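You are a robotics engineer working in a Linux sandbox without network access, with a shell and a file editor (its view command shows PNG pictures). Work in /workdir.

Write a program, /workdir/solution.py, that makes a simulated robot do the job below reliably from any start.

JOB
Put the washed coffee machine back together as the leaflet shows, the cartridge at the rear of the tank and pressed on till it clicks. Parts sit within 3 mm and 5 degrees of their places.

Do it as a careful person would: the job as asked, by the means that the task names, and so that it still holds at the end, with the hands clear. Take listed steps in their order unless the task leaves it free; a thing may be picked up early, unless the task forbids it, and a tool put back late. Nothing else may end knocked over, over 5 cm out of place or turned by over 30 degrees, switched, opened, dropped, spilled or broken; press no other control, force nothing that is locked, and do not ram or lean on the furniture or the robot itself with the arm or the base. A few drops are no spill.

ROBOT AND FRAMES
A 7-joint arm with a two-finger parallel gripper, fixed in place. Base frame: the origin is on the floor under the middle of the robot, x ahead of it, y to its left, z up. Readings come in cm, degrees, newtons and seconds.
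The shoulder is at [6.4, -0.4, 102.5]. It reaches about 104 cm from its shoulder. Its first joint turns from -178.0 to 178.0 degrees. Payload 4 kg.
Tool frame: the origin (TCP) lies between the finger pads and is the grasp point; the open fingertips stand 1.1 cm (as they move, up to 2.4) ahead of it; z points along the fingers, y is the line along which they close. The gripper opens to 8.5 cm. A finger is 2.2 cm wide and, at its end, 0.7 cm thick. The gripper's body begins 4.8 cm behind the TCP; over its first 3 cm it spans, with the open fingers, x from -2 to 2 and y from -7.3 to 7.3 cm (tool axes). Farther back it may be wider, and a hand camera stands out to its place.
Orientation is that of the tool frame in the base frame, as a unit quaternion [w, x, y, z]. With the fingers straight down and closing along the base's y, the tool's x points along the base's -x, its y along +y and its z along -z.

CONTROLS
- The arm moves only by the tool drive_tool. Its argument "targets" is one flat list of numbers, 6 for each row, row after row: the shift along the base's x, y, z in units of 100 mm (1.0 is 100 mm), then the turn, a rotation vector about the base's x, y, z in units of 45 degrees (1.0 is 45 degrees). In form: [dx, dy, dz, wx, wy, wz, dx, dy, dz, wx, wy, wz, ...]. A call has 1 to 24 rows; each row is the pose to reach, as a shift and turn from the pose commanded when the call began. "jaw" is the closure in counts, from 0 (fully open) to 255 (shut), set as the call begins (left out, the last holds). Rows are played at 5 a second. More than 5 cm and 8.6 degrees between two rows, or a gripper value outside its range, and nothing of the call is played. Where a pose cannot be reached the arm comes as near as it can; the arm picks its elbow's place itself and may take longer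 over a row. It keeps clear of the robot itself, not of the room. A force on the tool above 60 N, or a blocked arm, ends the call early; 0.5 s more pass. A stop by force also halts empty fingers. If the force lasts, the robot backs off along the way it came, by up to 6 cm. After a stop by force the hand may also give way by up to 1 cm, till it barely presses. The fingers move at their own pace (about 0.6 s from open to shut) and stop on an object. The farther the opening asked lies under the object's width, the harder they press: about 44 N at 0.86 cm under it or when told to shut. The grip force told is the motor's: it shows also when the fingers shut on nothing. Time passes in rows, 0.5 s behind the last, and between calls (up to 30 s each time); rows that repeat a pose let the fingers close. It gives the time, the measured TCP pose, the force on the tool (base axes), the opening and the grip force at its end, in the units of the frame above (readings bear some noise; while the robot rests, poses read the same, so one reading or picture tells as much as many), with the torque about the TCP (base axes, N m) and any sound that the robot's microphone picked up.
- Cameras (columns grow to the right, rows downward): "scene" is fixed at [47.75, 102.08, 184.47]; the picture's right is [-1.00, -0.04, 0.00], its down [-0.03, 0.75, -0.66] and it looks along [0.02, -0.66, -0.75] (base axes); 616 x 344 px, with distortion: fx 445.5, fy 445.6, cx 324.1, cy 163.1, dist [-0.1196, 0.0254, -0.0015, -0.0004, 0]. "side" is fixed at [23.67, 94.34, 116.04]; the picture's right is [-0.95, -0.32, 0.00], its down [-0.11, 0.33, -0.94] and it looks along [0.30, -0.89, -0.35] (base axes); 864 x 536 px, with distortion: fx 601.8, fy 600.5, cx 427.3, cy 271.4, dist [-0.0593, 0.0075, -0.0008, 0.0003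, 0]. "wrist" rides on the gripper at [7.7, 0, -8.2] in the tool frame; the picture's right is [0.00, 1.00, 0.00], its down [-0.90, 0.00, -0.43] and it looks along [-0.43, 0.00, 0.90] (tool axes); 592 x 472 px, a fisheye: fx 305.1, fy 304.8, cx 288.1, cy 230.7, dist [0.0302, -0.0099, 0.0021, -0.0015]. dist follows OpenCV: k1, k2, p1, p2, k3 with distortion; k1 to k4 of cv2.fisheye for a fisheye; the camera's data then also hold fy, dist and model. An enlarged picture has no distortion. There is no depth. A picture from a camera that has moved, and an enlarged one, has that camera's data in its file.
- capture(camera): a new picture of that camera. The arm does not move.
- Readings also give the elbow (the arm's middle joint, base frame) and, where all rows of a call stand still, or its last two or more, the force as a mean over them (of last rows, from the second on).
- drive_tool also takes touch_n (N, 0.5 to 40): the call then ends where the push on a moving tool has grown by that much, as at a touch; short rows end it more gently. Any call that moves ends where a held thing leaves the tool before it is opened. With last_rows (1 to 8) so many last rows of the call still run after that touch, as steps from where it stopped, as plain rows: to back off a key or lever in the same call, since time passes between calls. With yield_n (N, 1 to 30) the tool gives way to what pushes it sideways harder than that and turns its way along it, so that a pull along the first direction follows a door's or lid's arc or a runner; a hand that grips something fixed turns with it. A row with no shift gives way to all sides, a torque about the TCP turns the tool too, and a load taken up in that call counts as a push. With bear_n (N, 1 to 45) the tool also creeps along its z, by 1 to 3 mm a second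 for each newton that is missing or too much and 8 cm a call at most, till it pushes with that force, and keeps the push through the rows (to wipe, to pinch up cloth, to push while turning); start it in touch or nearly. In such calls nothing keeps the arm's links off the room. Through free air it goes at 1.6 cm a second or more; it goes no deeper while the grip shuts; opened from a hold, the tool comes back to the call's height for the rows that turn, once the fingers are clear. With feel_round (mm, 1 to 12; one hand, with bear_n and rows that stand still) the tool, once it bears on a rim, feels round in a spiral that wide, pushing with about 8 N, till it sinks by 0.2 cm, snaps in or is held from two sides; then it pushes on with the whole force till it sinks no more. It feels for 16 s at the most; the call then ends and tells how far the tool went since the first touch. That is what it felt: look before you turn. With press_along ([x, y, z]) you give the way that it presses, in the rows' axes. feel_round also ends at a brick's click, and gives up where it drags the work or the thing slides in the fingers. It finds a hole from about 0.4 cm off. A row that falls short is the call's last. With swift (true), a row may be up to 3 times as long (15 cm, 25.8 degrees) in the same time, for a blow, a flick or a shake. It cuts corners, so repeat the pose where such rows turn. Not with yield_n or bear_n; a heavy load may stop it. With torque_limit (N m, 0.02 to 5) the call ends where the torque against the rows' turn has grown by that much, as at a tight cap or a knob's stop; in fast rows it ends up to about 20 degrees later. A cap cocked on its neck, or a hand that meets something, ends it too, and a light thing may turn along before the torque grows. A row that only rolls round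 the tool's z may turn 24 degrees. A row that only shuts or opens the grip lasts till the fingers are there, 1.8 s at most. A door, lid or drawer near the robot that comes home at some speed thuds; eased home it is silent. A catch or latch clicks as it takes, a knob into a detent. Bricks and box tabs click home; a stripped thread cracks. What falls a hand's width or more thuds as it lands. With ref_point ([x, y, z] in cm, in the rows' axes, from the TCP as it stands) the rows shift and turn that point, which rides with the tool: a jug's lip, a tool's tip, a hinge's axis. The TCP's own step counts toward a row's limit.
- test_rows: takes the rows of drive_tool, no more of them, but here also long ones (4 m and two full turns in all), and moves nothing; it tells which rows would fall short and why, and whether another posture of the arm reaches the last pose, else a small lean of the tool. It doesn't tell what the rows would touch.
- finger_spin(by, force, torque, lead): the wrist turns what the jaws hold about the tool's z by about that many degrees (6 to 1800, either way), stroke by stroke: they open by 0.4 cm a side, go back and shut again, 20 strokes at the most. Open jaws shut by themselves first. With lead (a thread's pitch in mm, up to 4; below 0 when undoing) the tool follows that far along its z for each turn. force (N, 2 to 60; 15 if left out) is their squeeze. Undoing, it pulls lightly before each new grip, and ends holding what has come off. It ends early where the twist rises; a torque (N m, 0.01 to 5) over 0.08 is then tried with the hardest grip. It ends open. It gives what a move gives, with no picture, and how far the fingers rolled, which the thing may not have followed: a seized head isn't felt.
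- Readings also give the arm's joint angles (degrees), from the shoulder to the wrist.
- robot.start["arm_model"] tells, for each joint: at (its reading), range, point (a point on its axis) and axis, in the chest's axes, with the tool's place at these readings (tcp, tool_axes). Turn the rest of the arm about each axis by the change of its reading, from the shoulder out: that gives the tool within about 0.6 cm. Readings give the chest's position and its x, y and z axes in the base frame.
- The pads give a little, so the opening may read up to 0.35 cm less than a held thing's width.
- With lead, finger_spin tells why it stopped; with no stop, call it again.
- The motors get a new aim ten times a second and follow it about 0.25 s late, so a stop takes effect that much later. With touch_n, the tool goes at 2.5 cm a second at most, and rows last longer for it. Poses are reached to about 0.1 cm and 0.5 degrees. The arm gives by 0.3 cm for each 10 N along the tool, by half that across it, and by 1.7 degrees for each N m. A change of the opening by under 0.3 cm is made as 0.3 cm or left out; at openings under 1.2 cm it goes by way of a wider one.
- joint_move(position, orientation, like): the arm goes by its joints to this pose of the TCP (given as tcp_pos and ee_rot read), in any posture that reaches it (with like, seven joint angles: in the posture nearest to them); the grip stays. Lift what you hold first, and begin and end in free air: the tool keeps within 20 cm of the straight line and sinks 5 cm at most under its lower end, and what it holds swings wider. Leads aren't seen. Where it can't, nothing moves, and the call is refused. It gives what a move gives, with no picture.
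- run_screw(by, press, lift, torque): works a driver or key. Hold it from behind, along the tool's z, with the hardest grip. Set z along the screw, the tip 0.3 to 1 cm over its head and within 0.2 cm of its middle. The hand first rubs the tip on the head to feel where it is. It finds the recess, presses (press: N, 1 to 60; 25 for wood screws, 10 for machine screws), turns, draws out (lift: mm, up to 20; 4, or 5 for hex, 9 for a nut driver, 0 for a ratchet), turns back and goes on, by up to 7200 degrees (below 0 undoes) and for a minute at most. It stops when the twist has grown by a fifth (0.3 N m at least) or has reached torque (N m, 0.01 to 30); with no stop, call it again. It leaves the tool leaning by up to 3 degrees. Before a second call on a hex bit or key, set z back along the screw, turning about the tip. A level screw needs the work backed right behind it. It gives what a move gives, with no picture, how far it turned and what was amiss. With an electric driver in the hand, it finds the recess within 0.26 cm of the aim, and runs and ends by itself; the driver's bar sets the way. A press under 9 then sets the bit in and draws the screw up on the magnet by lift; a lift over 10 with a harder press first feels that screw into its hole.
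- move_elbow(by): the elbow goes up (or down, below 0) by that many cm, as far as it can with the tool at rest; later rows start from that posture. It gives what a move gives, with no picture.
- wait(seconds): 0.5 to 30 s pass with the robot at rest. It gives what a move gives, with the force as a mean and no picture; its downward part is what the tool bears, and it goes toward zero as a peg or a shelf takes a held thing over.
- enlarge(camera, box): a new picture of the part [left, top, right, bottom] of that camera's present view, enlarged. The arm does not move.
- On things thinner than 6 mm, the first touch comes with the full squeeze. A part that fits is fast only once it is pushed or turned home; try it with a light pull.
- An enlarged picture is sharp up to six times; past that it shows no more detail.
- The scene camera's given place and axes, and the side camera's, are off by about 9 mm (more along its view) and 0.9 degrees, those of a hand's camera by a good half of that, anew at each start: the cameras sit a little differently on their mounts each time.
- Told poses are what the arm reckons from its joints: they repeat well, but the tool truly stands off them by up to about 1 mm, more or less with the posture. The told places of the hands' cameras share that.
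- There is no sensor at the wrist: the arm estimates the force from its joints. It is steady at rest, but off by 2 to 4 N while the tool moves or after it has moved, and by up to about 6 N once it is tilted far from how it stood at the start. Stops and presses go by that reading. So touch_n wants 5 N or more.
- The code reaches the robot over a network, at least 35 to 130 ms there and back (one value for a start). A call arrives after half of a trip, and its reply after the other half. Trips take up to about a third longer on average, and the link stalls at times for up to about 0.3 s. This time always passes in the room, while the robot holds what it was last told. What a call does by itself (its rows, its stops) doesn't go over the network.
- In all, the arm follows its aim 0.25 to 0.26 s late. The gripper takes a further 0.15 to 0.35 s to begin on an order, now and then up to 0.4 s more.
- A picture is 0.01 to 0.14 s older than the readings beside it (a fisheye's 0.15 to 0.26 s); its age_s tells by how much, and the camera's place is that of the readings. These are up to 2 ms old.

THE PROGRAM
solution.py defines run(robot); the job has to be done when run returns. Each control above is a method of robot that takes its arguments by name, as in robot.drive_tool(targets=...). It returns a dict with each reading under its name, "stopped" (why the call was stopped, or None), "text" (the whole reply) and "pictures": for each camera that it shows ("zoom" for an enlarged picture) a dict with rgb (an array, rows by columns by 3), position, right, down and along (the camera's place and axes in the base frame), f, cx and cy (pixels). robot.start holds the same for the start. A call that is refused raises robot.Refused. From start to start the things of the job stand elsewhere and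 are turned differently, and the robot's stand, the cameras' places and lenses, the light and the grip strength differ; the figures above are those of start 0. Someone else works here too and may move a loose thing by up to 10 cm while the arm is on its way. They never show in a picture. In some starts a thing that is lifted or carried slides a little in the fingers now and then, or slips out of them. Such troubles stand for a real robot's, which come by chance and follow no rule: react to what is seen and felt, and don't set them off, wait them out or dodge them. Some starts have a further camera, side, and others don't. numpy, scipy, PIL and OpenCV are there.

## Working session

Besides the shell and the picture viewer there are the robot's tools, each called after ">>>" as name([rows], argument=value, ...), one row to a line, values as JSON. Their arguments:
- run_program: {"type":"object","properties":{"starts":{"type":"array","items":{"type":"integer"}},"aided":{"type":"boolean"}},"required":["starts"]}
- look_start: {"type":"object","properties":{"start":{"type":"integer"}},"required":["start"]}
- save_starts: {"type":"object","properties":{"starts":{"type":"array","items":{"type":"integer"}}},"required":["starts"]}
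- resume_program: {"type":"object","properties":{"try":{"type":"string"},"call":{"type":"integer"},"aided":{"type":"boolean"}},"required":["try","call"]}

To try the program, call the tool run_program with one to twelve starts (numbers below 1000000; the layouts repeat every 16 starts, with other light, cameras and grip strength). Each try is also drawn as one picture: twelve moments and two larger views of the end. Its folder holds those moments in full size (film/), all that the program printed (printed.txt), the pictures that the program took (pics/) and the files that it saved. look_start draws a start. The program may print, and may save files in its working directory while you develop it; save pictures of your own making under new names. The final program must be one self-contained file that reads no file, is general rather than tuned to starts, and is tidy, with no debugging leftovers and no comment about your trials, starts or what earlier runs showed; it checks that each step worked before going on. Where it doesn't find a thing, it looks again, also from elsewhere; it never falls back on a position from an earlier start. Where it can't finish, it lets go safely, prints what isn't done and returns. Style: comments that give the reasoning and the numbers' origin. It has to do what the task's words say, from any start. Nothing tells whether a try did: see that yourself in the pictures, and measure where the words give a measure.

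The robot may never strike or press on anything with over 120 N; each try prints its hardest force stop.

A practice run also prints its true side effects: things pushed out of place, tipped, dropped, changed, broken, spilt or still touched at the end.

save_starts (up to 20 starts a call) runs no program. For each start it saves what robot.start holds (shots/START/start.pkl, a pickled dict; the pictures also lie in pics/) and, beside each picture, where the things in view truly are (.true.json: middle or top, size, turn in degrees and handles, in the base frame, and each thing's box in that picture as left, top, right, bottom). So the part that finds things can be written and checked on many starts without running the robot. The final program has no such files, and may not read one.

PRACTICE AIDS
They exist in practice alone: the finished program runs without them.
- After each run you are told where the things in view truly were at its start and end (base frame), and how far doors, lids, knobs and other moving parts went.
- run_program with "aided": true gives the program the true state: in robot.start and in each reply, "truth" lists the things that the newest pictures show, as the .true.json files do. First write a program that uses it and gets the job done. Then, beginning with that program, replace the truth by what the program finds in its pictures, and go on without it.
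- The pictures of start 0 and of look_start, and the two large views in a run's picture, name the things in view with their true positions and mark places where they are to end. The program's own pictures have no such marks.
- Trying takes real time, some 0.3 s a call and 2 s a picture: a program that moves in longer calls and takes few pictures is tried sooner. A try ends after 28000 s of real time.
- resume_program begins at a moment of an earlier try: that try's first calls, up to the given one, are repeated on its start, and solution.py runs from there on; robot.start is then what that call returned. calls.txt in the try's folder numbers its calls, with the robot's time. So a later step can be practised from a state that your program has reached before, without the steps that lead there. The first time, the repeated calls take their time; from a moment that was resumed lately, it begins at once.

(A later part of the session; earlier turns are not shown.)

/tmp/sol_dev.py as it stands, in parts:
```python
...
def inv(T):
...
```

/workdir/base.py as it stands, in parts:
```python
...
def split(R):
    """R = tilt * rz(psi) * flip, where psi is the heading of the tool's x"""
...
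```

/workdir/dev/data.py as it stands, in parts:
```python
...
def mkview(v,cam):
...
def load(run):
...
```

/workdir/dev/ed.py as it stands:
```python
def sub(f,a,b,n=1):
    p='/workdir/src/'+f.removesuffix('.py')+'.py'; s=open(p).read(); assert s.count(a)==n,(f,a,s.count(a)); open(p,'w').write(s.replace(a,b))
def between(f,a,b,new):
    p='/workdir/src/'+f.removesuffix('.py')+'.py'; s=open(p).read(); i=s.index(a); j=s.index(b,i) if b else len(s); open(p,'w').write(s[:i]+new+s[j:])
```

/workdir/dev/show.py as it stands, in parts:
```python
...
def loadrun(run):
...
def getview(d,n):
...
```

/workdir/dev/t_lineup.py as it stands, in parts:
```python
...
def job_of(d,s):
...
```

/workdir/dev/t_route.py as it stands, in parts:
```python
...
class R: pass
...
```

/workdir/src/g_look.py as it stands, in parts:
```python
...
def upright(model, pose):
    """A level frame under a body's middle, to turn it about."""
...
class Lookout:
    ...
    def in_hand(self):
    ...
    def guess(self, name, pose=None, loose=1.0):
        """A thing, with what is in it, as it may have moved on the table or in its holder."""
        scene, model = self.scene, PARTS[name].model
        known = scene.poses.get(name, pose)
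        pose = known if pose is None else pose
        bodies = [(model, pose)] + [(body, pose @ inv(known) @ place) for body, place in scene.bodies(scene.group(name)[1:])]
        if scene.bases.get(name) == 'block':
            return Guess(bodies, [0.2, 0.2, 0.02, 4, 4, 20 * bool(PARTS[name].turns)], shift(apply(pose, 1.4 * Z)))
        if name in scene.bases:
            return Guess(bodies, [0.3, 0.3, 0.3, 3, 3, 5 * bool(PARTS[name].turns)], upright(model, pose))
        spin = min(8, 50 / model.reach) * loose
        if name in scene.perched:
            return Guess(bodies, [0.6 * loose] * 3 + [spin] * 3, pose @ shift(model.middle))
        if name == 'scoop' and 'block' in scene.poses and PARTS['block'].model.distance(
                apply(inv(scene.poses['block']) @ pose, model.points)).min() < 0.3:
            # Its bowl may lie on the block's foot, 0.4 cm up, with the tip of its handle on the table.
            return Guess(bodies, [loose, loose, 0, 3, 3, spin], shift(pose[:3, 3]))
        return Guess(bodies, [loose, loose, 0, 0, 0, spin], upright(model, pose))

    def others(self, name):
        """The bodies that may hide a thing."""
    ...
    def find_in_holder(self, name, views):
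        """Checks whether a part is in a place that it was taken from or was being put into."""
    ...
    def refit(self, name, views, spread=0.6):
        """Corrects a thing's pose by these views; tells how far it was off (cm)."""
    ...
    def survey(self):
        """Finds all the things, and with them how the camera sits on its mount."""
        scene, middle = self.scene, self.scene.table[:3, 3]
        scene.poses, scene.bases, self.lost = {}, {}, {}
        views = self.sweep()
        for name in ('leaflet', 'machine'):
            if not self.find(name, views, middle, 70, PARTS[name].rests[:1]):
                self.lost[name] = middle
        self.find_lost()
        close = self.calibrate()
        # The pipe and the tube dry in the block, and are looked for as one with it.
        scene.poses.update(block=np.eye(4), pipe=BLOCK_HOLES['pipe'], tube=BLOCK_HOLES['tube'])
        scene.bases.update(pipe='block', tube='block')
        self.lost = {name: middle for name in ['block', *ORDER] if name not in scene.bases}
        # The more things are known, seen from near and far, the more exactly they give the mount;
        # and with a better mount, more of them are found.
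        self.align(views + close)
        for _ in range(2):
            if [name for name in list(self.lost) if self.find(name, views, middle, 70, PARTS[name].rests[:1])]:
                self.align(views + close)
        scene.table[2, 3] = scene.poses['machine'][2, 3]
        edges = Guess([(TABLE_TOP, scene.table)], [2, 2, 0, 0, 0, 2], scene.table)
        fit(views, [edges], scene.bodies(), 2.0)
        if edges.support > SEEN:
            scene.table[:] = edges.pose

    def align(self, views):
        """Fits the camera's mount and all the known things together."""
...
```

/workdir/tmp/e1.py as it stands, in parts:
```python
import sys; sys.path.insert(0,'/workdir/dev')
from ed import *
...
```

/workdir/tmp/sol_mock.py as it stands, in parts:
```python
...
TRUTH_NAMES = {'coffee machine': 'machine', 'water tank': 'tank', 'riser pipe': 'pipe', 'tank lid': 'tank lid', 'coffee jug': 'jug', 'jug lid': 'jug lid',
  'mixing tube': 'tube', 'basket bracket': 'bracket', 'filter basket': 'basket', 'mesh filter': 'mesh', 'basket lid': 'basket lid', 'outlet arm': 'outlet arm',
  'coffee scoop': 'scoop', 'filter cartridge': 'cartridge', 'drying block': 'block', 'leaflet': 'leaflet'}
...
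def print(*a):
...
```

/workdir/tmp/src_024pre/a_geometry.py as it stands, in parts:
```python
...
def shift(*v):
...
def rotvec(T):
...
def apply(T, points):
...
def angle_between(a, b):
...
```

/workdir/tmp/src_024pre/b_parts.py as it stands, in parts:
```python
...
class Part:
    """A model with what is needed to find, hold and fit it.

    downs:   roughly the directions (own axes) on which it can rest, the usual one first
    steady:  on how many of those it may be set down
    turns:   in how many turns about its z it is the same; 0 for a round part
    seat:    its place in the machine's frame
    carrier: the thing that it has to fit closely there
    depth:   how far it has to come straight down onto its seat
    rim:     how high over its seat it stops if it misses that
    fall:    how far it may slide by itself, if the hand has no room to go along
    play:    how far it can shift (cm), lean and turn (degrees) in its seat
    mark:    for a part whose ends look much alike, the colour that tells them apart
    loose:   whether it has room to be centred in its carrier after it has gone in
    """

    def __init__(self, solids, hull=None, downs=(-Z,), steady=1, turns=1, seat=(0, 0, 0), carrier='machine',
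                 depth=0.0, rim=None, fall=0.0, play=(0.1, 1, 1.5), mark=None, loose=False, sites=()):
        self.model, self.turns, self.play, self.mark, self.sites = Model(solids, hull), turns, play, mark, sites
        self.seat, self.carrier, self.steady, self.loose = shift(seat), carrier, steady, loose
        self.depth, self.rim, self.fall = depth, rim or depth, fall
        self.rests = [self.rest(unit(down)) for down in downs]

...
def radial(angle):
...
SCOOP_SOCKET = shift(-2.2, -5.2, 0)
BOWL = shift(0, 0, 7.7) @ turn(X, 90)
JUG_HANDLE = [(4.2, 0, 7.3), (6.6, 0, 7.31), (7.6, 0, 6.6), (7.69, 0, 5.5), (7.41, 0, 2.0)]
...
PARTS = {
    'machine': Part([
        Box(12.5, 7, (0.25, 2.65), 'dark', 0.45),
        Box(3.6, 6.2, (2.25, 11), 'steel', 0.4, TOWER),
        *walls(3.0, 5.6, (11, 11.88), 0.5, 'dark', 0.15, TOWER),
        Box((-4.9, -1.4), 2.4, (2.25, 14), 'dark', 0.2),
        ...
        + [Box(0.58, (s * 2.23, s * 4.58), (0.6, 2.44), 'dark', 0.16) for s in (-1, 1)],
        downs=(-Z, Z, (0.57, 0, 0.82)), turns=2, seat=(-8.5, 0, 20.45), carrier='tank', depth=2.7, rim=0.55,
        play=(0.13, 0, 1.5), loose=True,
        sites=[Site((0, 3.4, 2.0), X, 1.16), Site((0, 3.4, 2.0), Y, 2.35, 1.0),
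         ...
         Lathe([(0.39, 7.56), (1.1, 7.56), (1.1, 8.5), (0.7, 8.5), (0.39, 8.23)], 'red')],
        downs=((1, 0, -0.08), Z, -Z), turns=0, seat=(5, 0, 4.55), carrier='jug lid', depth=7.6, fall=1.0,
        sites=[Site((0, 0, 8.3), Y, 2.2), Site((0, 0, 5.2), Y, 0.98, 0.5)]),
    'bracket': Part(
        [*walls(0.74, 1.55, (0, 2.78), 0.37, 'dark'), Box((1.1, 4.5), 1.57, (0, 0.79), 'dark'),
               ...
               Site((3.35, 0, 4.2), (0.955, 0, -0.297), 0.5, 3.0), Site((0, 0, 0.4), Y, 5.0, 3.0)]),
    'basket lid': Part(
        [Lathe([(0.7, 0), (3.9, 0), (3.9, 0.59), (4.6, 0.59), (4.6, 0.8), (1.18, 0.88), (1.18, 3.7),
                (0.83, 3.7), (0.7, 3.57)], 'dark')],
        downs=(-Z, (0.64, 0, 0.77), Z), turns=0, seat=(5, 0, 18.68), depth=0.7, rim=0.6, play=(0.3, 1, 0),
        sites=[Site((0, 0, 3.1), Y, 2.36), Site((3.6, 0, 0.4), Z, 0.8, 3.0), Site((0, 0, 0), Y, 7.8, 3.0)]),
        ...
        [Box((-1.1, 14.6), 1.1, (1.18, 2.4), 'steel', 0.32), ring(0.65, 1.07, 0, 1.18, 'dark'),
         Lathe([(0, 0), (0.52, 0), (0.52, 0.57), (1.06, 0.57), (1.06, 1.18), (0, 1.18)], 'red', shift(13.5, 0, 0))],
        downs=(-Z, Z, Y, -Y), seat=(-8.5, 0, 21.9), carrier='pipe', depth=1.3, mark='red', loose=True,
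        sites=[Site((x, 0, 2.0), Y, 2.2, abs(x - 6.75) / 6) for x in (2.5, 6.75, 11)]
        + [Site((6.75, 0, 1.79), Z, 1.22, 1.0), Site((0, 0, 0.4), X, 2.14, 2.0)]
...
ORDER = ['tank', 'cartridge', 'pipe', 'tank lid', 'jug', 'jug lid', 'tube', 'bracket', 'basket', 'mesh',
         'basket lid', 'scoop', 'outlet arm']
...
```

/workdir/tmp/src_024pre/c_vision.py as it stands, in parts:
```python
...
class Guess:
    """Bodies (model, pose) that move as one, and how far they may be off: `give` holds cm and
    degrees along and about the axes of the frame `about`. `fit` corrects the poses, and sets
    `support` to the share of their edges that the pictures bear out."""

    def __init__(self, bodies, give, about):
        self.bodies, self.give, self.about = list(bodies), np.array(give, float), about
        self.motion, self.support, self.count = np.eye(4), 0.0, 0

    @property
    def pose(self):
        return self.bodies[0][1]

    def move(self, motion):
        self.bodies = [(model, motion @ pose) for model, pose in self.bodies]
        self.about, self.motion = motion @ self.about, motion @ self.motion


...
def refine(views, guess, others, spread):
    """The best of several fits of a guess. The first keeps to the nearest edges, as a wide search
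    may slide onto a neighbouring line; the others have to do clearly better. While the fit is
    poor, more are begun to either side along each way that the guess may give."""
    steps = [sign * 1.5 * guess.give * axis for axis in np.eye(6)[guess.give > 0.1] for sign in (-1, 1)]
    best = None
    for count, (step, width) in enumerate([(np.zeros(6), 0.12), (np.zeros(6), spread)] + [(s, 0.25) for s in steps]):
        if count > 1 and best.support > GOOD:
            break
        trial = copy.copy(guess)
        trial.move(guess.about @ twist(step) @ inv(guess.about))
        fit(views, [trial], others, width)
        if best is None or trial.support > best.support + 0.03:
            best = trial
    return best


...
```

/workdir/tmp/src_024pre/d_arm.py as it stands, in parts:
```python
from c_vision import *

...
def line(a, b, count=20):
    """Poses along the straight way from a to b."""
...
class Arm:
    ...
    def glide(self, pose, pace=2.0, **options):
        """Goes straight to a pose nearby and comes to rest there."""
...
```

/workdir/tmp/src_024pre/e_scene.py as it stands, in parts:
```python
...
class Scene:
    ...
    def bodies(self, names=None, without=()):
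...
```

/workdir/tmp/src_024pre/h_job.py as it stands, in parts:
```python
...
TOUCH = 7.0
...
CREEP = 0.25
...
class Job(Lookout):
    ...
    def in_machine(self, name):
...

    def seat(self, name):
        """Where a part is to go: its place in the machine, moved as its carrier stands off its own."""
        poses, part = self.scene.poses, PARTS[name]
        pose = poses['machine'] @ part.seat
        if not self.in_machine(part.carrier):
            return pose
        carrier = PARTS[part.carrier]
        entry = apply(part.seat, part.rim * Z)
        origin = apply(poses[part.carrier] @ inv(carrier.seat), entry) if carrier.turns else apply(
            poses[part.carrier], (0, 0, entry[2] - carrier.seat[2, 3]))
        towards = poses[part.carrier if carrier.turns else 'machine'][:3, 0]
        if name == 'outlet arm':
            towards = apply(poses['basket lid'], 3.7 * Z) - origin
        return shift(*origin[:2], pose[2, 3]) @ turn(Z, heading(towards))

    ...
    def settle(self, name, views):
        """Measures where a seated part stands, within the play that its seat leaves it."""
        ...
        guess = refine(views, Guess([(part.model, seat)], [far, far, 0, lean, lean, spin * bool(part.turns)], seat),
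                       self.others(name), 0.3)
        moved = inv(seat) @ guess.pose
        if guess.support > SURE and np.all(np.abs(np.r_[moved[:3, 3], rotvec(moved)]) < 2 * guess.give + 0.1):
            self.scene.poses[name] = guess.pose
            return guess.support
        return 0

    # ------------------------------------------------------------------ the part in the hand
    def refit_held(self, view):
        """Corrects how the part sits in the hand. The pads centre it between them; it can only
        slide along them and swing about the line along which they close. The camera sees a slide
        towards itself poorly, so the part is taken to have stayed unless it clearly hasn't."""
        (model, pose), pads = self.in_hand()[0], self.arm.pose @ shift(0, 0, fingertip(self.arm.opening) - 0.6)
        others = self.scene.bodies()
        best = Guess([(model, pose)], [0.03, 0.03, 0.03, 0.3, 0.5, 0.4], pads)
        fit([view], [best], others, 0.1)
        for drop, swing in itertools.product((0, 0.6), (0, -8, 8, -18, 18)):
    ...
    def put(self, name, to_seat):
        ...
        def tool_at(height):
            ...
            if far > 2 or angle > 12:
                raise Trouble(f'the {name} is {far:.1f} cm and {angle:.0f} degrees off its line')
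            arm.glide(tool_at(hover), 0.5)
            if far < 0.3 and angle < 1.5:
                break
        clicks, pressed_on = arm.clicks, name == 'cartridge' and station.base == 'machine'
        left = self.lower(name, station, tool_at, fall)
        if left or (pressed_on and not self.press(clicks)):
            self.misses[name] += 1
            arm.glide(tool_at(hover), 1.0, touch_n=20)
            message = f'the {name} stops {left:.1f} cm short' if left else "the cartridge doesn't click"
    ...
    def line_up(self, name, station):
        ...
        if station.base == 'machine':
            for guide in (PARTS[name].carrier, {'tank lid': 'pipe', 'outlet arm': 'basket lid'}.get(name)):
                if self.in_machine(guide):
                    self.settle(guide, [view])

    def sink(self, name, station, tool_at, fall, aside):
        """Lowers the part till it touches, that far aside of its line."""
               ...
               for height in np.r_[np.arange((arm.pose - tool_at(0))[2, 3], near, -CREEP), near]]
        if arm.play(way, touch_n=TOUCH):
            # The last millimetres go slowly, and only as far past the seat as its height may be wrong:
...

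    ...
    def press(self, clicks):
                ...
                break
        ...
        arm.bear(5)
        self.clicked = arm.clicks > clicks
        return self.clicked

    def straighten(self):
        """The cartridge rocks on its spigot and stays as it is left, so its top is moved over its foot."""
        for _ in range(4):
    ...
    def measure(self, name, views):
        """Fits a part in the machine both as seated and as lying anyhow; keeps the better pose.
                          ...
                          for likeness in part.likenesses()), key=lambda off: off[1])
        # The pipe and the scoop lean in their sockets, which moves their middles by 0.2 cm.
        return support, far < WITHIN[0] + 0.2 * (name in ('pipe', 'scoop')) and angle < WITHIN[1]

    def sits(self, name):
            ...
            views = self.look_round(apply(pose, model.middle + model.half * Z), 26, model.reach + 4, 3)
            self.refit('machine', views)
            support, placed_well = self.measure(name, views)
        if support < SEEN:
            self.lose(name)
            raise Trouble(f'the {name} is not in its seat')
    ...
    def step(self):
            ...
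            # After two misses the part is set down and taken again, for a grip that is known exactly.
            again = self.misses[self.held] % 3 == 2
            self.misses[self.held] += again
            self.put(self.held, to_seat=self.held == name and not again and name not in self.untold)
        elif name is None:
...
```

```bash
cd /workdir && python3 - <<'E'
import sys; sys.path.insert(0,'/workdir/dev')
from ed import *
sub('g_look','''                self.align(views + close)
        scene.table[2, 3] = scene.poses['machine'][2, 3]
''','''                self.align(views + close)
''')
E
cat > dev/t_survey.py <<'E'
from t_lineup import *
import time
for r in sorted(glob.glob('/workdir/runs/01[67]_*')+glob.glob('/workdir/runs/02*')):
    if not os.path.exists(r+'/shots.pkl'): continue
    if len(sys.argv)>1 and not any(a in r for a in sys.argv[1:]): continue
    d=pickle.load(open(r+'/shots.pkl','rb'))
    L=open(r+'/log.txt').read().split('\n'); e=[l for l in L if '< survey' in l]
    if not e: continue
    n=int(e[0][1:5]); vs=[s for s in d['shots'] if s['kind']=='view' and s['n']<=n]
    if len(vs)!=11: print(r[-10:],'views',len(vs)); continue
    rr=R(); rr.start=d['start']; job=Job(rr)
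    views=[mkview(dict(s,rgb=cv2.imdecode(s['jpg'],1)),job.camera) for s in vs]
    job.sweep=lambda *a: views[:6]; job.look_round=lambda *a,**k: views[6:]
    t=time.process_time(); job.survey()
    T={TRUTH_NAMES.get(k):t for k,t in vs[-1]['things'].items()}
    err=[np.linalg.norm((apply(p,PARTS[k].model.middle)-T[k]['centre'])[:2]) for k,p in job.scene.poses.items() if k in T and k in ORDER and k not in job.lost]
    print(r[-10:], job.camera.mount[:3,3].round(2), rotvec(job.camera.mount).round(2), f'h {job.scene.height:.2f}', list(job.lost), f'err med {np.median(err):.2f} max {max(err):.2f} {time.process_time()-t:.0f}s','| was',e[0][28:130],flush=True)
E
cd dev; timeout 560 python3 t_survey.py 023_
```

```text
_start1009 views 26
_start1012 [0.13 0.84 0.54] [ 0.03 -0.28  0.08] h 73.98 [] err med 0.12 max 0.19 45s | was  [0.13 0.84 0.54][ 0.03 -0.28  0.08] h 73.98 lost [] (20.5s)
_start1013 [ 0.27 -0.14 -0.76] [-0.1  -0.08  0.2 ] h 74.13 [] err med 0.09 max 0.12 43s | was  [ 0.26 -0.18 -0.74][-0.15 -0.07  0.25] h 74.14 lost ['block', 'cartridge', 'tank lid', 'jug lid', 'br
_start1015 [ 0.42  0.12 -0.78] [-0.19  0.11 -0.08] h 73.98 [] err med 0.13 max 0.18 41s | was  [ 0.42  0.12 -0.78][-0.19  0.11 -0.08] h 73.98 lost [] (21.2s)
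_start1022 [-0.09 -0.13  0.1 ] [ 0.07  0.21 -0.2 ] h 74.02 [] err med 0.22 max 0.31 47s | was  [-0.09 -0.13  0.11][ 0.07  0.2  -0.2 ] h 74.02 lost [] (19.2s)
_start1023 [ 0.49 -0.33 -0.62] [-0.49  0.02  0.3 ] h 74.05 [] err med 0.16 max 0.20 39s | was  [ 0.49 -0.33 -0.62][-0.5   0.02  0.3 ] h 74.05 lost [] (20.4s)
_start1027 [0.77 0.26 0.57] [ 0.03  0.14 -0.46] h 73.97 ['scoop'] err med 0.05 max 0.12 46s | was  [0.77 0.26 0.57][ 0.03  0.14 -0.46] h 73.97 lost ['scoop'] (21.1s)
_start1030 [-0.18 -0.01 -0.67] [0.25 0.07 0.19] h 74.07 [] err med 0.10 max 0.18 41s | was  [-0.18 -0.01 -0.67][0.25 0.07 0.19] h 74.07 lost [] (20.2s)
_start1034 [ 0.12 -0.37 -0.44] [-0.41  0.22 -0.14] h 73.99 [] err med 0.12 max 0.27 40s | was  [ 0.12 -0.36 -0.44][-0.41  0.22 -0.14] h 73.99 lost [] (19.1s)
_start1037 [-0.29  0.53  0.04] [-0.26 -0.61  0.33] h 74.06 [] err med 0.07 max 0.15 50s | was  [-0.29  0.52  0.04][-0.26 -0.61  0.33] h 74.06 lost [] (20.2s)
```

```bash
cd /workdir && cat dev/t_press.py | head -30; cd dev && python3 t_press.py 2>&1 | cut -c1-200 | tail -50
```

```text
import glob,re
for f in sorted(glob.glob('/workdir/runs/01[67]*/log.txt')+glob.glob('/workdir/runs/02*/log.txt')):
    L=open(f).read().split('\n'); plan=lu=None
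    for i,l in enumerate(L):
        if '< next_step' in l: plan=l.split('next_step')[1].split()[0]+' '+l.split('grips')[1][:24]
        if '< line_up None cartridge' in l: lu=re.sub(r' +',' ',l.split('None')[1]).replace('yaw 0.0 ','')[11:75]
        if '> press' in l:
            j=i+1; zs=[]
            while '< press' not in L[j] and '<! press' not in L[j]:
                m=re.search(r"'bear_n': (\d+).*?\} \[(.*?)\]",L[j])
                if m: zs.append(m[1]+':'+m[2].split()[2][1:]+('*' if 'snap' in L[j] else ''))
                j+=1
            print(f.split('/')[-2][:3],f.split('start')[1][:-8],re.sub(' +',' ',plan)[7:36],'|',lu.split(';')[0],'|',' '.join(zs[-5:]),L[j].split()[-2])
016 2 [2 [-0.36 0. 6.32]a90w |  d[-0.12 -0.01 -0.19] tilt 0.3/2 | 12:4.35 17:3.93* 5:3.94 True
016 3 [20 [-0.45 0. 6.93]a90w |  d[ 0.01 0.11 -0.1 ] tilt 0.2/0 | 12:5.09 17:4.86 22:4.46* 5:4.47 True
016 4 [20 [-0.46 0.02 6.9 ]a90w |  d[-0.03 0.13 -0.03] tilt 0.1/0 | 12:5.18 17:5.13 22:4.95 27:4.49* 5:4.5 True
016 7 [10 [-0.38 0. 6.15]a90w |  d[ 0.07 0.05 -0.04] tilt 0.2/0 | 12:4.52 17:4.37 22:3.89* 5:3.9 True
016 9 [11 [-0.34 -0. 6.12]a90w |  d[ 0.09 0.09 -0.09] tilt 0.2/0 | 12:4.28 17:3.81* 5:3.81 True
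017 10 [1 [-0.17 0.01 6.15]a90w |  d[-0.15 0.1 -0.19] tilt 0.3/1 | 12:4.47 17:4.31 22:4.25 27:3.77* 5:3.79 True
017 11 [20 [-0.44 0.01 6.94]a90w |  d[ 0.12 0.06 -0.02] tilt 0.5/1 | 12:5.2 17:5.07 22:4.58* 5:4.59 True
017 12 [20 [-0.43 -0.02 6.92]a90w |  d[ 0.08 -0.07 -0.08] tilt 0.3/0 | 12:5.07 17:4.88 22:4.83 27:4.39* 5:4.39 True
017 15 [30 [-0.6 0.01 7. ]a90w |  d[-0.06 -0.07 0.01] tilt 0.3/0 | 12:5.02 17:4.54* 5:4.54 True
017 5 [2 [-0.28 0.03 6.26]a90w |  d[-0.14 0.01 -0.21] tilt 0.1/2 | 12:4.48 17:4.37 22:4.29 27:3.88* 5:3.9 True
017 6 [20 [-0.47 0.01 6.89]a90w |  d[-0.02 0.04 -0. ] tilt 0.4/0 | 27:4.89 33:4.94 39:4.49 45:4.46 5:4.49 False
017 6 [20 [-0.47 0.01 6.89]a90w |  d[-0.06 0.02 -0.14] tilt 0.1/0 | 12:4.51 17:4.48 22:4.34* 5:4.34 True
017 8 [2 [-0.37 -0.05 6.49]a90w |  d[-0.08 -0.04 -0.52] tilt 0.5/2 | 12:4.37 17:4.16 22:3.81* 5:3.82 True
021 1000 [1 [0.15 0.01 5.93]a90w1.3 |  d[0.21 0.11 0.11] tilt 0.4/1 | 17:4.79 22:4.78 27:4.77 33:3.82* 5:3.81 True
021 1001 [8 [-0.57 0.01 6.24]a90w |  d[-0.17 -0.02 -0.34] tilt 0.2/2 | 22:4.15 27:4.1 33:4.19 39:3.65* 5:3.67 True
021 1002 [1 [0. 0.03 6.15]a90w1.3 |  d[0.08 0.02 0.07] tilt 0.5/0 | 12:4.54 17:4.47 22:4.04* 5:4.05 True
021 1005 [10 [-0.18 0.04 6.01]a90w |  d[0.04 0.07 0.23] tilt 0.3/0 | 22:4.47 27:4.39 33:4.44 39:3.93* 5:3.95 True
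021 1007 [29 [ 0.48 -0.03 7.41]a90w |  d[-0.07 0.21 -0.47] tilt 0.1/1 | 17:5.34 22:5.33 27:5.32 33:4.57* 5:4.41 True
021 1008 [41 [ 0.18 -0.03 7.54]a90w |  d[ 0.02 -0.07 -0.11] tilt 0.3/1 | 22:5.13 27:5.06 33:5.02 39:4.36* 5:4.38 True
021 1010 [1 [-0.03 0.03 6.12]a90w |  d[0.01 0.1 0.03] tilt 0.3/1 | 12:4.57 17:4.43 22:4.35 27:3.91* 5:3.9 True
021 1011 [41 [0.27 0. 7.47]a90w1.3 |  d[ 0.02 0.01 -0.14] tilt 0.2/1 | 17:5.12 22:4.93 27:4.8 33:4.51* 5:4.5 True
022 1016 [1 [0.01 0.01 6.11]a90w1.3 |  d[ 0.23 -0.04 -0.07] tilt 0.2/1 | 12:4.34 17:3.91* 5:3.91 True
022 1017 [10 [-0.22 0.03 6.01]a90w |  d[ 0.03 -0.01 0.17] tilt 0.2/0 | 12:4.62 17:4.57 22:4.43 27:3.98* 5:3.99 True
022 1018 [0 [0.02 0.02 6.14]a90w1.3 |  d[ 0.15 -0.02 -0.09] tilt 0.1/0 | 12:4.49 17:4.32 22:3.9* 5:3.91 True
022 1020 [20 [-0.39 0.01 6.86]a90w |  d[0.09 0.08 0.08] tilt 0.3/1 | 22:5.06 27:4.97 33:5.04 39:4.48* 5:4.5 True
022 1021 [20 [0.62 0.02 7.49]a90w1.3 |  d[ 0.04 -0.01 -0.04] tilt 1.1/1 | 12:5.73 17:5.55 22:5.44 27:5.01* 5:5.04 True
022 1024 [10 [-0.44 -0.04 6.14]a90w |  d[ 0.16 -0.09 0.2 ] tilt 0.4/0 | 12:4.41 17:3.93* 5:3.94 True
022 1025 [20 [-0.47 -0. 6.84]a90w |  d[ 0.12 -0.1 -0.23] tilt 0.3/0 | 12:4.94 17:4.77 22:4.3* 5:4.32 True
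022 1026 [1 [-0.24 -0.02 6.18]a90w |  d[ 0.18 -0.09 0.24] tilt 0.2/1 | 17:6.91 22:6.91 27:6.91 33:5.69* 5:5.68 True
023 1009 [20 [-0.47 0.02 6.88]a90w |  d[0.05 0.1 0.05] tilt 0.2/0 | 12:5.19 17:5.15 22:4.99 27:4.5* 5:4.52 True
023 1012 [20 [-0.5 -0.02 6.89]a90w |  d[-0.06 -0.08 -0.07] tilt 0.2/0 | 12:5.01 17:4.91 22:4.51* 5:4.52 True
023 1013 [0 [0.01 0.03 6.08]a90w1.3 |  d[-0.01 0.04 0.12] tilt 0.2/0 | 27:4.08 33:4.07 39:3.65 45:3.31 5:3.32 False
023 1013 [0 [0.02 0.03 6.09]a90w1.3 |  d[ 0.11 -0.01 -0.64] tilt 0.2/5 | 27:3.4 33:3.53 39:3.38 45:3.37 5:3.44 False
023 1013 [0 [-0.04 0.03 6.13]a90w |  d[-0.01 -0.02 0.16] tilt 0.2/0 | 27:4.09 33:4.11 39:3.62 45:3.29 5:3.34 False
023 1013 [0 [-0.03 0.02 6.13]a90w |  d[ 0.05 0.06 -0.61] tilt 0.2/4 | 27:3.39 33:3.44 39:3.36 45:3.35 5:3.39 False
023 1013 [0 [-0.2 0.02 6.12]a90w |  d[0.01 0.04 0.02] tilt 0.1/1 | 27:4.03 33:4.02 39:3.3 45:3.29 5:3.32 False
023 1013 [0 [-0.18 0.05 6.13]a90w |  d[ 0.11 -0.01 -0.7 ] tilt 0.1/4 | 27:3.36 33:3.49 39:3.34 45:3.34 5:3.43 False
023 1013 [0 [-0.06 0.01 6.18]a90w |  d[0.03 0.06 0.11] tilt 0.0/0 | 27:4.17 33:4.14 39:3.7 45:3.34 5:3.37 False
023 1013 [0 [-0.03 0.04 6.2 ]a90w |  d[ 0.17 0.05 -0.62] tilt 0.1/5 | 27:3.41 33:3.5 39:3.42 45:3.4 5:3.47 False
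023 1013 [0 [-0.09 0.03 6.06]a90w |  d[ 0.03 -0.03 0.14] tilt 0.4/1 | 27:4.04 33:4.03 39:3.55 45:3.38 5:3.41 False
023 1015 [10 [-0.39 0.02 6.13]a90w |  d[-0.08 -0.04 0. ] tilt 0.3/0 | 12:4.35 17:3.91* 5:3.91 True
023 1022 [9 [-0.31 0. 6.15]a90w |  d[-0.15 -0.04 -0.04] tilt 0.1/0 | 12:4.43 17:3.93* 5:3.93 True
023 1023 [40 [-0.15 -0.01 7.42]a90w |  d[-0.09 0.15 -0.1 ] tilt 0.3/2 | 27:5.72 33:5.6 39:4.68 45:4.18 5:4.2 False
023 1023 [37 [-0.17 0.03 7.72]a90w |  d[-0.06 0.33 -1.82] tilt 0.4/3 | 27:4.17 33:4.24 39:4.2 45:4.19 5:4.24 False
023 1023 [25 [-0.34 0.06 7.35]a91w |  d[-0.05 0.95 -1.47] tilt 0.1/21 | 27:5.26 33:5.42 39:4.99 45:4.97 5:4.97 False
023 1023 [30 [0.65 0.03 6.98]a90w1.3 |  d[-0.02 0.07 0.06] tilt 0.1/0 | 12:5.2 17:5.13 22:4.96 27:4.5* 5:4.51 True
023 1027 [20 [-0.49 -0. 6.92]a90w |  d[ 0.05 0.03 -0.05] tilt 0.4/0 | 12:5.2 17:5.07 22:4.97 27:4.52* 5:4.52 True
023 1030 [1 [-0.1 0.02 6.14]a90w |  d[0.01 0.03 0.06] tilt 0.1/0 | 12:4.64 17:4.47 22:4.04* 5:4.05 True
023 1034 [0 [-0. 0.05 6.11]a90w |  d[ 0.05 0.17 -0. ] tilt 0.2/0 | 12:4.39 17:4.3 22:3.9* 5:3.9 True
023 1037 [10 [-0.41 -0.01 6.15]a90w |  d[-0.08 -0.08 0.06] tilt 0.2/0 | 12:4.58 17:4.44 22:3.98* 5:3.99 True
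```

```bash
cd /workdir && cat > tmp/e2.py <<'E'
import sys; sys.path.insert(0,'/workdir/dev')
from ed import *
# basket lid / outlet arm
sub('b_parts',"""    carrier: the thing that it has to fit closely there
""","""    carrier: the thing that it has to fit closely there
    guide:   a second thing that it has to fit, and that gives way to it
""")
sub('b_parts',"""                 depth=0.0, rim=None, fall=0.0, play=(0.1, 1, 1.5), mark=None, loose=False, sites=()):""",
"""                 guide=None, depth=0.0, rim=None, fall=0.0, play=(0.1, 1, 1.5), mark=None, loose=False, sites=()):""")
sub('b_parts',"""self.seat, self.carrier, self.steady, self.loose = shift(seat), carrier, steady, loose""",
"""self.seat, self.carrier, self.guide, self.steady, self.loose = shift(seat), carrier, guide, steady, loose""")
sub('b_parts',"""seat=(-8.5, 0, 20.45), carrier='tank', depth=2.7, rim=0.55,
        play=(0.13, 0, 1.5), loose=True,""","""seat=(-8.5, 0, 20.45), carrier='tank', guide='pipe',
        depth=2.7, rim=0.55, play=(0.13, 0, 1.5), loose=True,""")
sub('b_parts',"""carrier='jug lid', depth=7.6, fall=1.0,
""","""carrier='jug lid', depth=7.6, fall=1.0,
        loose=True,
""")
sub('b_parts',"""    'basket lid': Part(
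""","""    # It leans with the basket, so it is set 0.1 cm back: that brings its knob under the outlet's nozzle.
    'basket lid': Part(
""")
sub('b_parts',"seat=(5, 0, 18.68)","seat=(4.9, 0, 18.68)")
sub('b_parts',"'red', shift(13.5, 0, 0))],","'red', shift(NOZZLE))],")
sub('b_parts',"""carrier='pipe', depth=1.3, mark='red', loose=True,
""","""carrier='pipe', guide='basket lid', depth=1.3, mark='red',
        loose=True,
""")
sub('b_parts',"""BOWL = shift""","""NOZZLE = 13.5 * X
BOWL = shift""")
sub('h_job',"""towards = apply(poses['basket lid'], 3.7 * Z) - origin""","""towards = self.top('basket lid') - origin""")
sub('h_job',"""    def seat(self, name):
""","""    def top(self, name):
        model, pose = self.scene.bodies([name])[0]
        return apply(pose, model.points[:, 2].max() * Z)

    def seat(self, name):
""")
sub('h_job',"""            for guide in (PARTS[name].carrier, {'tank lid': 'pipe', 'outlet arm': 'basket lid'}.get(name)):
                if self.in_machine(guide):
                    self.settle(guide, [view])
""","""            self.settle_under(name, [view])
""")
sub('h_job',"""    # ------------------------------------------------------------------ the part in the hand
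""","""    def settle_under(self, name, views):
        for thing in filter(self.in_machine, (PARTS[name].carrier, PARTS[name].guide)):
            self.settle(thing, views)

    # ------------------------------------------------------------------ the part in the hand
""")
between('h_job',"    def sink(self","        if arm.play(way, touch_n=TOUCH):",'''    def lead(self, name, height):
        """How far aside a part goes, at that height over its seat, to fetch its guide."""
        seat = self.seat(name)
        if name == 'tank lid':
            # The pipe may lean by half a centimetre; the lid's hole takes it and sets it upright.
            return (self.top('pipe') - seat[:3, 3]) * [1, 1, 0] * np.interp(height, (1.0, 1.8), (0, 1))
        if name == 'outlet arm':
            # Once the socket is on the pipe, which gives by 0.2 cm, the nozzle seeks the lid's knob.
            miss = (apply(inv(seat), self.top('basket lid')) - NOZZLE)[0]
            return np.clip(miss, -0.2, 0.2) * seat[:3, 0] * np.interp(height, (0.7, 1.0), (1, 0))
        return 0

    def sink(self, name, station, tool_at, fall, aside):
        """Lowers the part till it touches, that far aside of its line."""
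        arm, seating = self.arm, station.base == 'machine'
        near = fall + min(PARTS[name].rim / 2, 0.5)
        way = [shift(aside + (self.lead(name, height) if seating else 0)) @ tool_at(height)
               for height in np.r_[np.arange((arm.pose - tool_at(0))[2, 3], near, -CREEP), near]]
''')
sub('h_job',"""        # The pipe and the scoop lean in their sockets, which moves their middles by 0.2 cm.
""","""        # The nozzle goes half a centimetre into the lid's knob, unless it stands on the rim.
        if name == 'outlet arm' and (self.top('basket lid') - apply(scene.poses[name], NOZZLE))[2] < 0.25:
            return support, False
        # The pipe and the scoop lean in their sockets, which moves their middles by 0.2 cm.
""")
sub('h_job',"""            self.refit('machine', views)
            support, placed_well = self.measure(name, views)
""","""            self.refit('machine', views)
            self.settle_under(name, views)
            support, placed_well = self.measure(name, views)
""")
# cartridge
sub('h_job',"""            self.misses[name] += 1
            arm.glide(tool_at(hover), 1.0, touch_n=20)""","""            # A press that fails leaves the part askew in the fingers, so it counts as two misses.
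            self.misses[name] += 1 if left else 2
            arm.glide(tool_at(hover), 1.0, touch_n=20)""")
sub('h_job',"""        self.clicked = arm.clicks > clicks
""","""        self.clicked = arm.clicks > clicks
        if not self.clicked:
            # The cartridge has stayed up, and the hand has slid down along it.
            self.grip = inv(shift(0, 0, top - arm.pose[2, 3]) @ self.in_hand()[0][1]) @ arm.pose
""")
sub('h_job',"""            again = self.misses[self.held] % 3 == 2
            self.misses[self.held] += again
""","""            again = self.misses[self.held] >= 2
            self.misses[self.held] *= not again
""")
# scoop in block
sub('c_vision','''    degrees along and about the axes of the frame `about`. `fit` corrects the poses, and sets
    `support` to the share of their edges that the pictures bear out."""

    def __init__(self, bodies, give, about):
        self.bodies, self.give, self.about = list(bodies), np.array(give, float), about
''','''    degrees along and about the axes of the frame `about`, and `likely` such steps to other likely poses.
    `fit` corrects the poses, and sets `support` to the share of their edges that the pictures bear out."""

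    def __init__(self, bodies, give, about, likely=()):
        self.bodies, self.give, self.about, self.likely = list(bodies), np.array(give, float), about, list(likely)
''')
sub('c_vision','''    poor, more are begun to either side along each way that the guess may give."""
    steps = [sign * 1.5 * guess.give * axis for axis in np.eye(6)[guess.give > 0.1] for sign in (-1, 1)]''',
'''    poor, more are begun at the likely poses, and to either side along each way that the guess may give."""
    steps = guess.likely + [sign * 1.5 * guess.give * axis for axis in np.eye(6)[guess.give > 0.1] for sign in (-1, 1)]''')
sub('g_look','''        if scene.bases.get(name) == 'block':
            return Guess(bodies, [0.2, 0.2, 0.02, 4, 4, 20 * bool(PARTS[name].turns)], shift(apply(pose, 1.4 * Z)))
''','''        if name == 'scoop' and scene.bases.get(name) == 'block':
            # It is top-heavy, and leans as far as the hole lets it, 10 degrees, to any side.
            leans = [np.r_[0, 0, 0, np.degrees(np.cross(pose[:3, 2], Z)) + 10 * radial(side)] for side in range(0, 360, 40)]
            return Guess(bodies, [0.2, 0.2, 0.02, 7, 7, 20], shift(apply(pose, 1.4 * Z)), leans)
        if scene.bases.get(name) == 'block':
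            return Guess(bodies, [0.2, 0.2, 0.02, 4, 4, 0], shift(apply(pose, 1.4 * Z)))
''')
E
python3 tmp/e2.py && cat > dev/t_blk.py <<'E'
from t_lineup import *
for r in sorted(glob.glob('/workdir/runs/01[67]_*')+glob.glob('/workdir/runs/02*')):
    if not os.path.exists(r+'/shots.pkl'): continue
    d=pickle.load(open(r+'/shots.pkl','rb'))
    vs=[s for s in d['shots'] if s['kind']=='view' and s['bases'].get('scoop')=='block' and 'scoop' not in s['lost']]
    if not vs: continue
    n=vs[0]['n']; v,s,nx=getview(d,n); job=job_of(d,s); v.camera=job.camera
    g=refine([v],job.guess('scoop',loose=0.5),job.others('scoop'),0.6)
    t=[t for k,t in s['things'].items() if TRUTH_NAMES.get(k)=='scoop'][0]; m=PARTS['scoop'].model
    old=nx['poses'].get('scoop')
    print(r[-10:],n,f'sup {g.support:.2f} n {g.count} tilt {angle_between(g.pose[:3,2],Z):.1f}/{t.get("tilt")}',(apply(g.pose,m.middle)-t['centre']).round(2),'| old', old is not None and (round(angle_between(old[:3,2],Z),1),(apply(old,m.middle)-t['centre']).round(2)),flush=True)
E
cd dev; python3 t_blk.py
```

```text
016_start0 363 sup 0.50 n 62 tilt 12.2/11 [0.03 0.02 0.01] | old (np.float64(0.0), array([-0.38,  0.41,  0.12]))
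016_start1 782 sup 0.53 n 58 tilt 11.3/11 [0.03 0.06 0.  ] | old (np.float64(0.0), array([-0.41,  0.49,  0.07]))
16_start13 379 sup 0.71 n 65 tilt 10.9/11 [ 0.03 -0.04  0.05] | old (np.float64(0.0), array([0.45, 0.48, 0.11]))
016_start2 368 sup 0.57 n 52 tilt 7.8/8 [0.06 0.08 0.01] | old (np.float64(0.0), array([-0.39,  0.14,  0.04]))
016_start3 362 sup 0.53 n 55 tilt 8.3/9 [-0.03  0.04 -0.11] | old (np.float64(0.0), array([-0.16,  0.51, -0.08]))
016_start4 455 sup 0.58 n 58 tilt 9.7/9 [ 0.04  0.06 -0.02] | old (np.float64(0.0), array([ 0.26, -0.35,  0.01]))
016_start9 389 sup 0.65 n 55 tilt 7.4/8 [ 0.11  0.06 -0.07] | old (np.float64(0.0), array([-0.33,  0.14, -0.05]))
17_start10 363 sup 0.75 n 161 tilt 10.1/11 [-0.16  0.12 -0.  ] | old (np.float64(9.6), array([-0.16,  0.12, -0.01]))
17_start11 370 sup 0.75 n 162 tilt 7.8/8 [-0.   -0.01  0.  ] | old (np.float64(7.4), array([-0.01, -0.  ,  0.  ]))
17_start12 440 sup 0.71 n 167 tilt 11.0/11 [ 0.36 -0.13 -0.13] | old (np.float64(10.5), array([ 0.36, -0.13, -0.12]))
017_start5 405 sup 0.78 n 151 tilt 9.0/9 [-0.15  0.03 -0.02] | old (np.float64(9.0), array([-0.27,  0.1 , -0.03]))
017_start6 375 sup 0.79 n 168 tilt 10.0/11 [-0.08  0.15  0.03] | old (np.float64(9.7), array([-0.05,  0.12,  0.03]))
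017_start8 381 sup 0.66 n 146 tilt 11.8/11 [ 0.06 -0.29 -0.17] | old (np.float64(11.0), array([ 0.07, -0.32, -0.15]))
_start1010 645 sup 0.76 n 175 tilt 8.0/8 [-0.13  0.15  0.04] | old (np.float64(6.2), array([-0.19,  0.2 ,  0.05]))
_start1016 613 sup 0.72 n 126 tilt 11.5/11 [ 0.11 -0.18 -0.07] | old (np.float64(0.0), array([-0.34,  0.29, -0.01]))
_start1018 439 sup 0.61 n 189 tilt 11.9/30 [ 2.44 -1.77 -2.86] | old (np.float64(8.7), array([ 2.54, -1.85, -2.83]))
_start1024 752 sup 0.78 n 174 tilt 10.9/11 [-0.03  0.07  0.02] | old (np.float64(10.6), array([-0.02,  0.06,  0.02]))
_start1009 534 sup 0.75 n 127 tilt 8.0/8 [-0.01  0.07  0.04] | old (np.float64(6.1), array([0.09, 0.07, 0.06]))
_start1012 486 sup 0.82 n 192 tilt 10.4/11 [-0.06 -0.09 -0.01] | old (np.float64(10.0), array([-0.06, -0.1 , -0.  ]))
_start1015 470 sup 0.85 n 165 tilt 7.5/8 [-0.11 -0.02  0.03] | old (np.float64(7.2), array([-0.1 , -0.02,  0.03]))
_start1022 421 sup 0.71 n 134 tilt 8.2/8 [-0.1  -0.13  0.04] | old (np.float64(6.3), array([-0.01, -0.13,  0.06]))
_start1023 579 sup 0.78 n 127 tilt 11.2/11 [-0.17  0.05  0.04] | old (np.float64(10.6), array([-0.18,  0.07,  0.04]))
_start1027 649 sup 0.71 n 193 tilt 9.5/11 [ 0.02 -0.37 -0.03] | old (np.float64(9.0), array([ 0.02, -0.39, -0.03]))
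_start1030 509 sup 0.83 n 173 tilt 7.9/8 [-0.08  0.04  0.08] | old (np.float64(7.7), array([-0.08,  0.04,  0.08]))
_start1034 471 sup 0.80 n 167 tilt 7.4/8 [-0.34  0.03  0.01] | old (np.float64(6.9), array([-0.32,  0.02,  0.02]))
_start1037 441 sup 0.83 n 139 tilt 11.2/11 [ 0.01 -0.16  0.05] | old (np.float64(10.7), array([ 0.03, -0.14,  0.05]))
```

```bash
cd /workdir && W=200 ./lg 023_start1023 565 680 'fit |view|> travel|> settle|> refit|joint|> meas|> lower|> next_step|drive|> line_up|> find|> let' | head -70
```

```text
[ 571 1168.6] < refit_held 0.751494072101457 scoop: d[-0.1 0.02 0.05] yaw 0.3 tilt 4.5/5 (0.0s)
[ 571 1168.6] < line_up None scoop: d[-0.1 0.02 0.05] yaw 0.3 tilt 4.5/5; machine: d[-0.1 0.14 0.05] yaw 0.5 tilt 0.0/0 (0.1s)
[ 573 1170.0] < refit_held 0.7723040496119419 scoop: d[-0.03 -0.01 0.12] yaw 0.3 tilt 0.3/0 (0.0s)
[ 573 1170.0] < line_up None scoop: d[-0.03 -0.01 0.12] yaw 0.3 tilt 0.3/0; machine: d[-0.1 0.14 0.05] yaw 0.5 tilt 0.0/0 (0.1s)
[ 576 1176.6] < lower 0 (0.0s)
[ 579 1181.2] < put scoop: d[-0.18 0.07 0.04] yaw -0.3 tilt 10.6/11; machine: d[-0.1 0.14 0.05] yaw 0.5 tilt 0.0/0 (3.0s)
[ 579 1181.2] > take scoop
[ 579 1181.2] < next_step block[11 c0.0] block[0 c0.0] block[40f1.0 c1.2] machine[40 c2.5] grips [0. 0. 6.75]a90w1.8/c0.0 [ 0. -0.39 3.82]a180w0.8/c2.5 (2.2s)
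[ 592 1208.2] < refit_held 0.817239188372005 scoop: d[-0.09 0. 0.05] yaw -0.1 tilt 11.1/11 (0.0s)
[ 592 1208.2] < take scoop: d[-0.09 0. 0.05] yaw -0.1 tilt 11.1/11; machine: d[-0.1 0.14 0.05] yaw 0.5 tilt 0.0/0 (2.8s)
[ 592 1208.2] > put scoop
[ 592 1208.2] < next_step block[0 c0.0] block[40f1.0 c1.2] machine[40 c2.5] grips [-0.07 0.04 6.72]a90w1.8/c0.0 [ 0. -0.39 3.82]a180w0.8/c2.5 (2.0s)
[ 597 1213.0] < refit_held 0.7586142783374787 scoop: d[-0.05 0.01 0.02] yaw 0.3 tilt 0.4/0 (0.0s)
[ 597 1213.0] < line_up None scoop: d[-0.05 0.01 0.02] yaw 0.3 tilt 0.4/0; machine: d[-0.1 0.14 0.05] yaw 0.5 tilt 0.0/0 (0.1s)
[ 600 1220.7] < lower 0 (0.0s)
[ 603 1225.1] <! put Trouble('the scoop is not where it was')
[ 603 1225.1] PRINT Trying again: the scoop is not where it was.
[ 607 1230.2] < find_in_holder False (0.0s)
[ 607 1230.2] < find True (0.6s)
[ 610 1233.1] < find_in_holder False (0.1s)
[ 610 1233.1] < find False (0.9s)
[ 617 1244.5] < find_in_holder False (0.3s)
[ 617 1244.5] < find False (4.1s)
[ 626 1267.4] < find True scoop: d[-0.65 -0.31 0.04] yaw -2.2 tilt 14.6/11 (63.4s)
[ 632 1315.4] < find True scoop: d[-0.93 -0.41 0.04] yaw -3.5 tilt 18.7/11 (1.8s)
[ 632 1315.4] > take scoop
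[ 632 1315.4] < next_step t[12 c0.0] block[10 c0.0] block[40f1.0 c1.2] machine[40 c2.5] grips [-0.35 0. 6.78]a90w1.8/c0.0 [ 0. -0.39 3.82]a180w0.8/c2.5 (1.9s)
[ 644 1337.1] < refit_held 0.7407667379991608 scoop: d[-0.88 -0.34 0.21] yaw -2.9 tilt 17.4/11 (0.0s)
[ 644 1337.1] < take scoop: d[-0.88 -0.34 0.21] yaw -2.9 tilt 17.4/11; machine: d[-0.1 0.14 0.05] yaw 0.5 tilt 0.0/0 (2.6s)
[ 644 1337.1] > put scoop
[ 644 1337.1] < next_step block[10 c0.0] block[40f1.0 c1.2] machine[40 c2.5] grips [-0.37 0.03 6.79]a90w1.8/c0.0 [ 0. -0.39 3.82]a180w0.8/c2.5 (1.8s)
[ 649 1342.1] < refit_held 0.6731570001837663 scoop: d[-0.91 -0.28 -0.06] yaw 0.2 tilt 0.2/16 (0.0s)
[ 649 1342.1] < line_up None scoop: d[-0.91 -0.28 -0.06] yaw 0.2 tilt 0.2/16; machine: d[-0.1 0.14 0.05] yaw 0.5 tilt 0.0/0 (0.1s)
[ 651 1343.9] < refit_held 0.6903387713999777 scoop: d[-0.92 -0.3 -0.09] yaw 0.7 tilt 0.5/16 (0.0s)
[ 651 1343.9] < line_up None scoop: d[-0.92 -0.3 -0.09] yaw 0.7 tilt 0.5/16; machine: d[-0.1 0.14 0.05] yaw 0.5 tilt 0.0/0 (0.1s)
[ 655 1382.0] < lower 2.5552116059400873 (0.0s)
[ 656 1383.5] <! put Trouble('the scoop stops 2.6 cm short')
[ 656 1383.5] PRINT Trying again: the scoop stops 2.6 cm short.
[ 660 1387.8] < find_in_holder False (0.0s)
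[ 660 1387.8] < find True (0.2s)
[ 660 1387.8] > put scoop
[ 660 1387.8] < next_step block[10 c0.0] block[40f1.0 c1.2] machine[40 c2.5] grips [-0.36 0.06 6.79]a90w1.8/c0.0 [ 0. -0.39 3.82]a180w0.8/c2.5 (1.7s)
[ 666 1394.3] < refit_held 0.6856729396025365 scoop: d[-0.91 -0.24 -0.11] yaw 0.6 tilt 0.2/17 (0.0s)
[ 666 1394.3] < line_up None scoop: d[-0.91 -0.24 -0.11] yaw 0.6 tilt 0.2/17; machine: d[-0.1 0.14 0.05] yaw 0.5 tilt 0.0/0 (0.1s)
[ 670 1432.3] < lower 2.554280837576428 (0.0s)
[ 671 1433.8] <! put Trouble('the scoop stops 2.6 cm short')
[ 671 1433.8] PRINT Trying again: the scoop stops 2.6 cm short.
[ 675 1438.0] < find_in_holder False (0.0s)
[ 675 1438.0] < find True (0.2s)
[ 675 1438.0] > put scoop
[ 675 1438.0] < next_step block[10 c0.0] block[40f1.0 c1.2] machine[40 c2.5] grips [-0.37 0.07 6.78]a90w1.8/c0.0 [ 0. -0.39 3.82]a180w0.8/c2.5 (1.6s)
```

```bash
cd /workdir && cat > dev/t_blk2.py <<'E'
from t_lineup import *
d=loadrun('023_start1023')
for n in (603,607,610,617):
    v,s,nx=getview(d,n); job=job_of(d,s); v.camera=job.camera
    if n==603: g=refine([v],job.guess('scoop',loose=0.5),job.others('scoop'),0.6); pose=g.pose; print(g.support,g.count)
    else:
        job.scene.poses.pop('scoop',None); job.scene.bases.pop('scoop',None); job.lost={'scoop':np.zeros(3)}
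        print(job.find_in_holder('scoop',[v])); pose=job.scene.poses.get('scoop')
    t=[t for k,t in s['things'].items() if TRUTH_NAMES.get(k)=='scoop'][0]; m=PARTS['scoop'].model
    if pose is not None: print(n,f'tilt {angle_between(pose[:3,2],Z):.1f}/{t.get("tilt")}',(apply(pose,m.middle)-t['centre']).round(2))
E
cd dev; python3 t_blk2.py; python3 show.py 023_start1023 603 607 610 649 -c 4 -s 400
```

```text
0.6117173263634479 114
603 tilt 11.2/11 [-0.2   0.    0.04]
False
False
False
```

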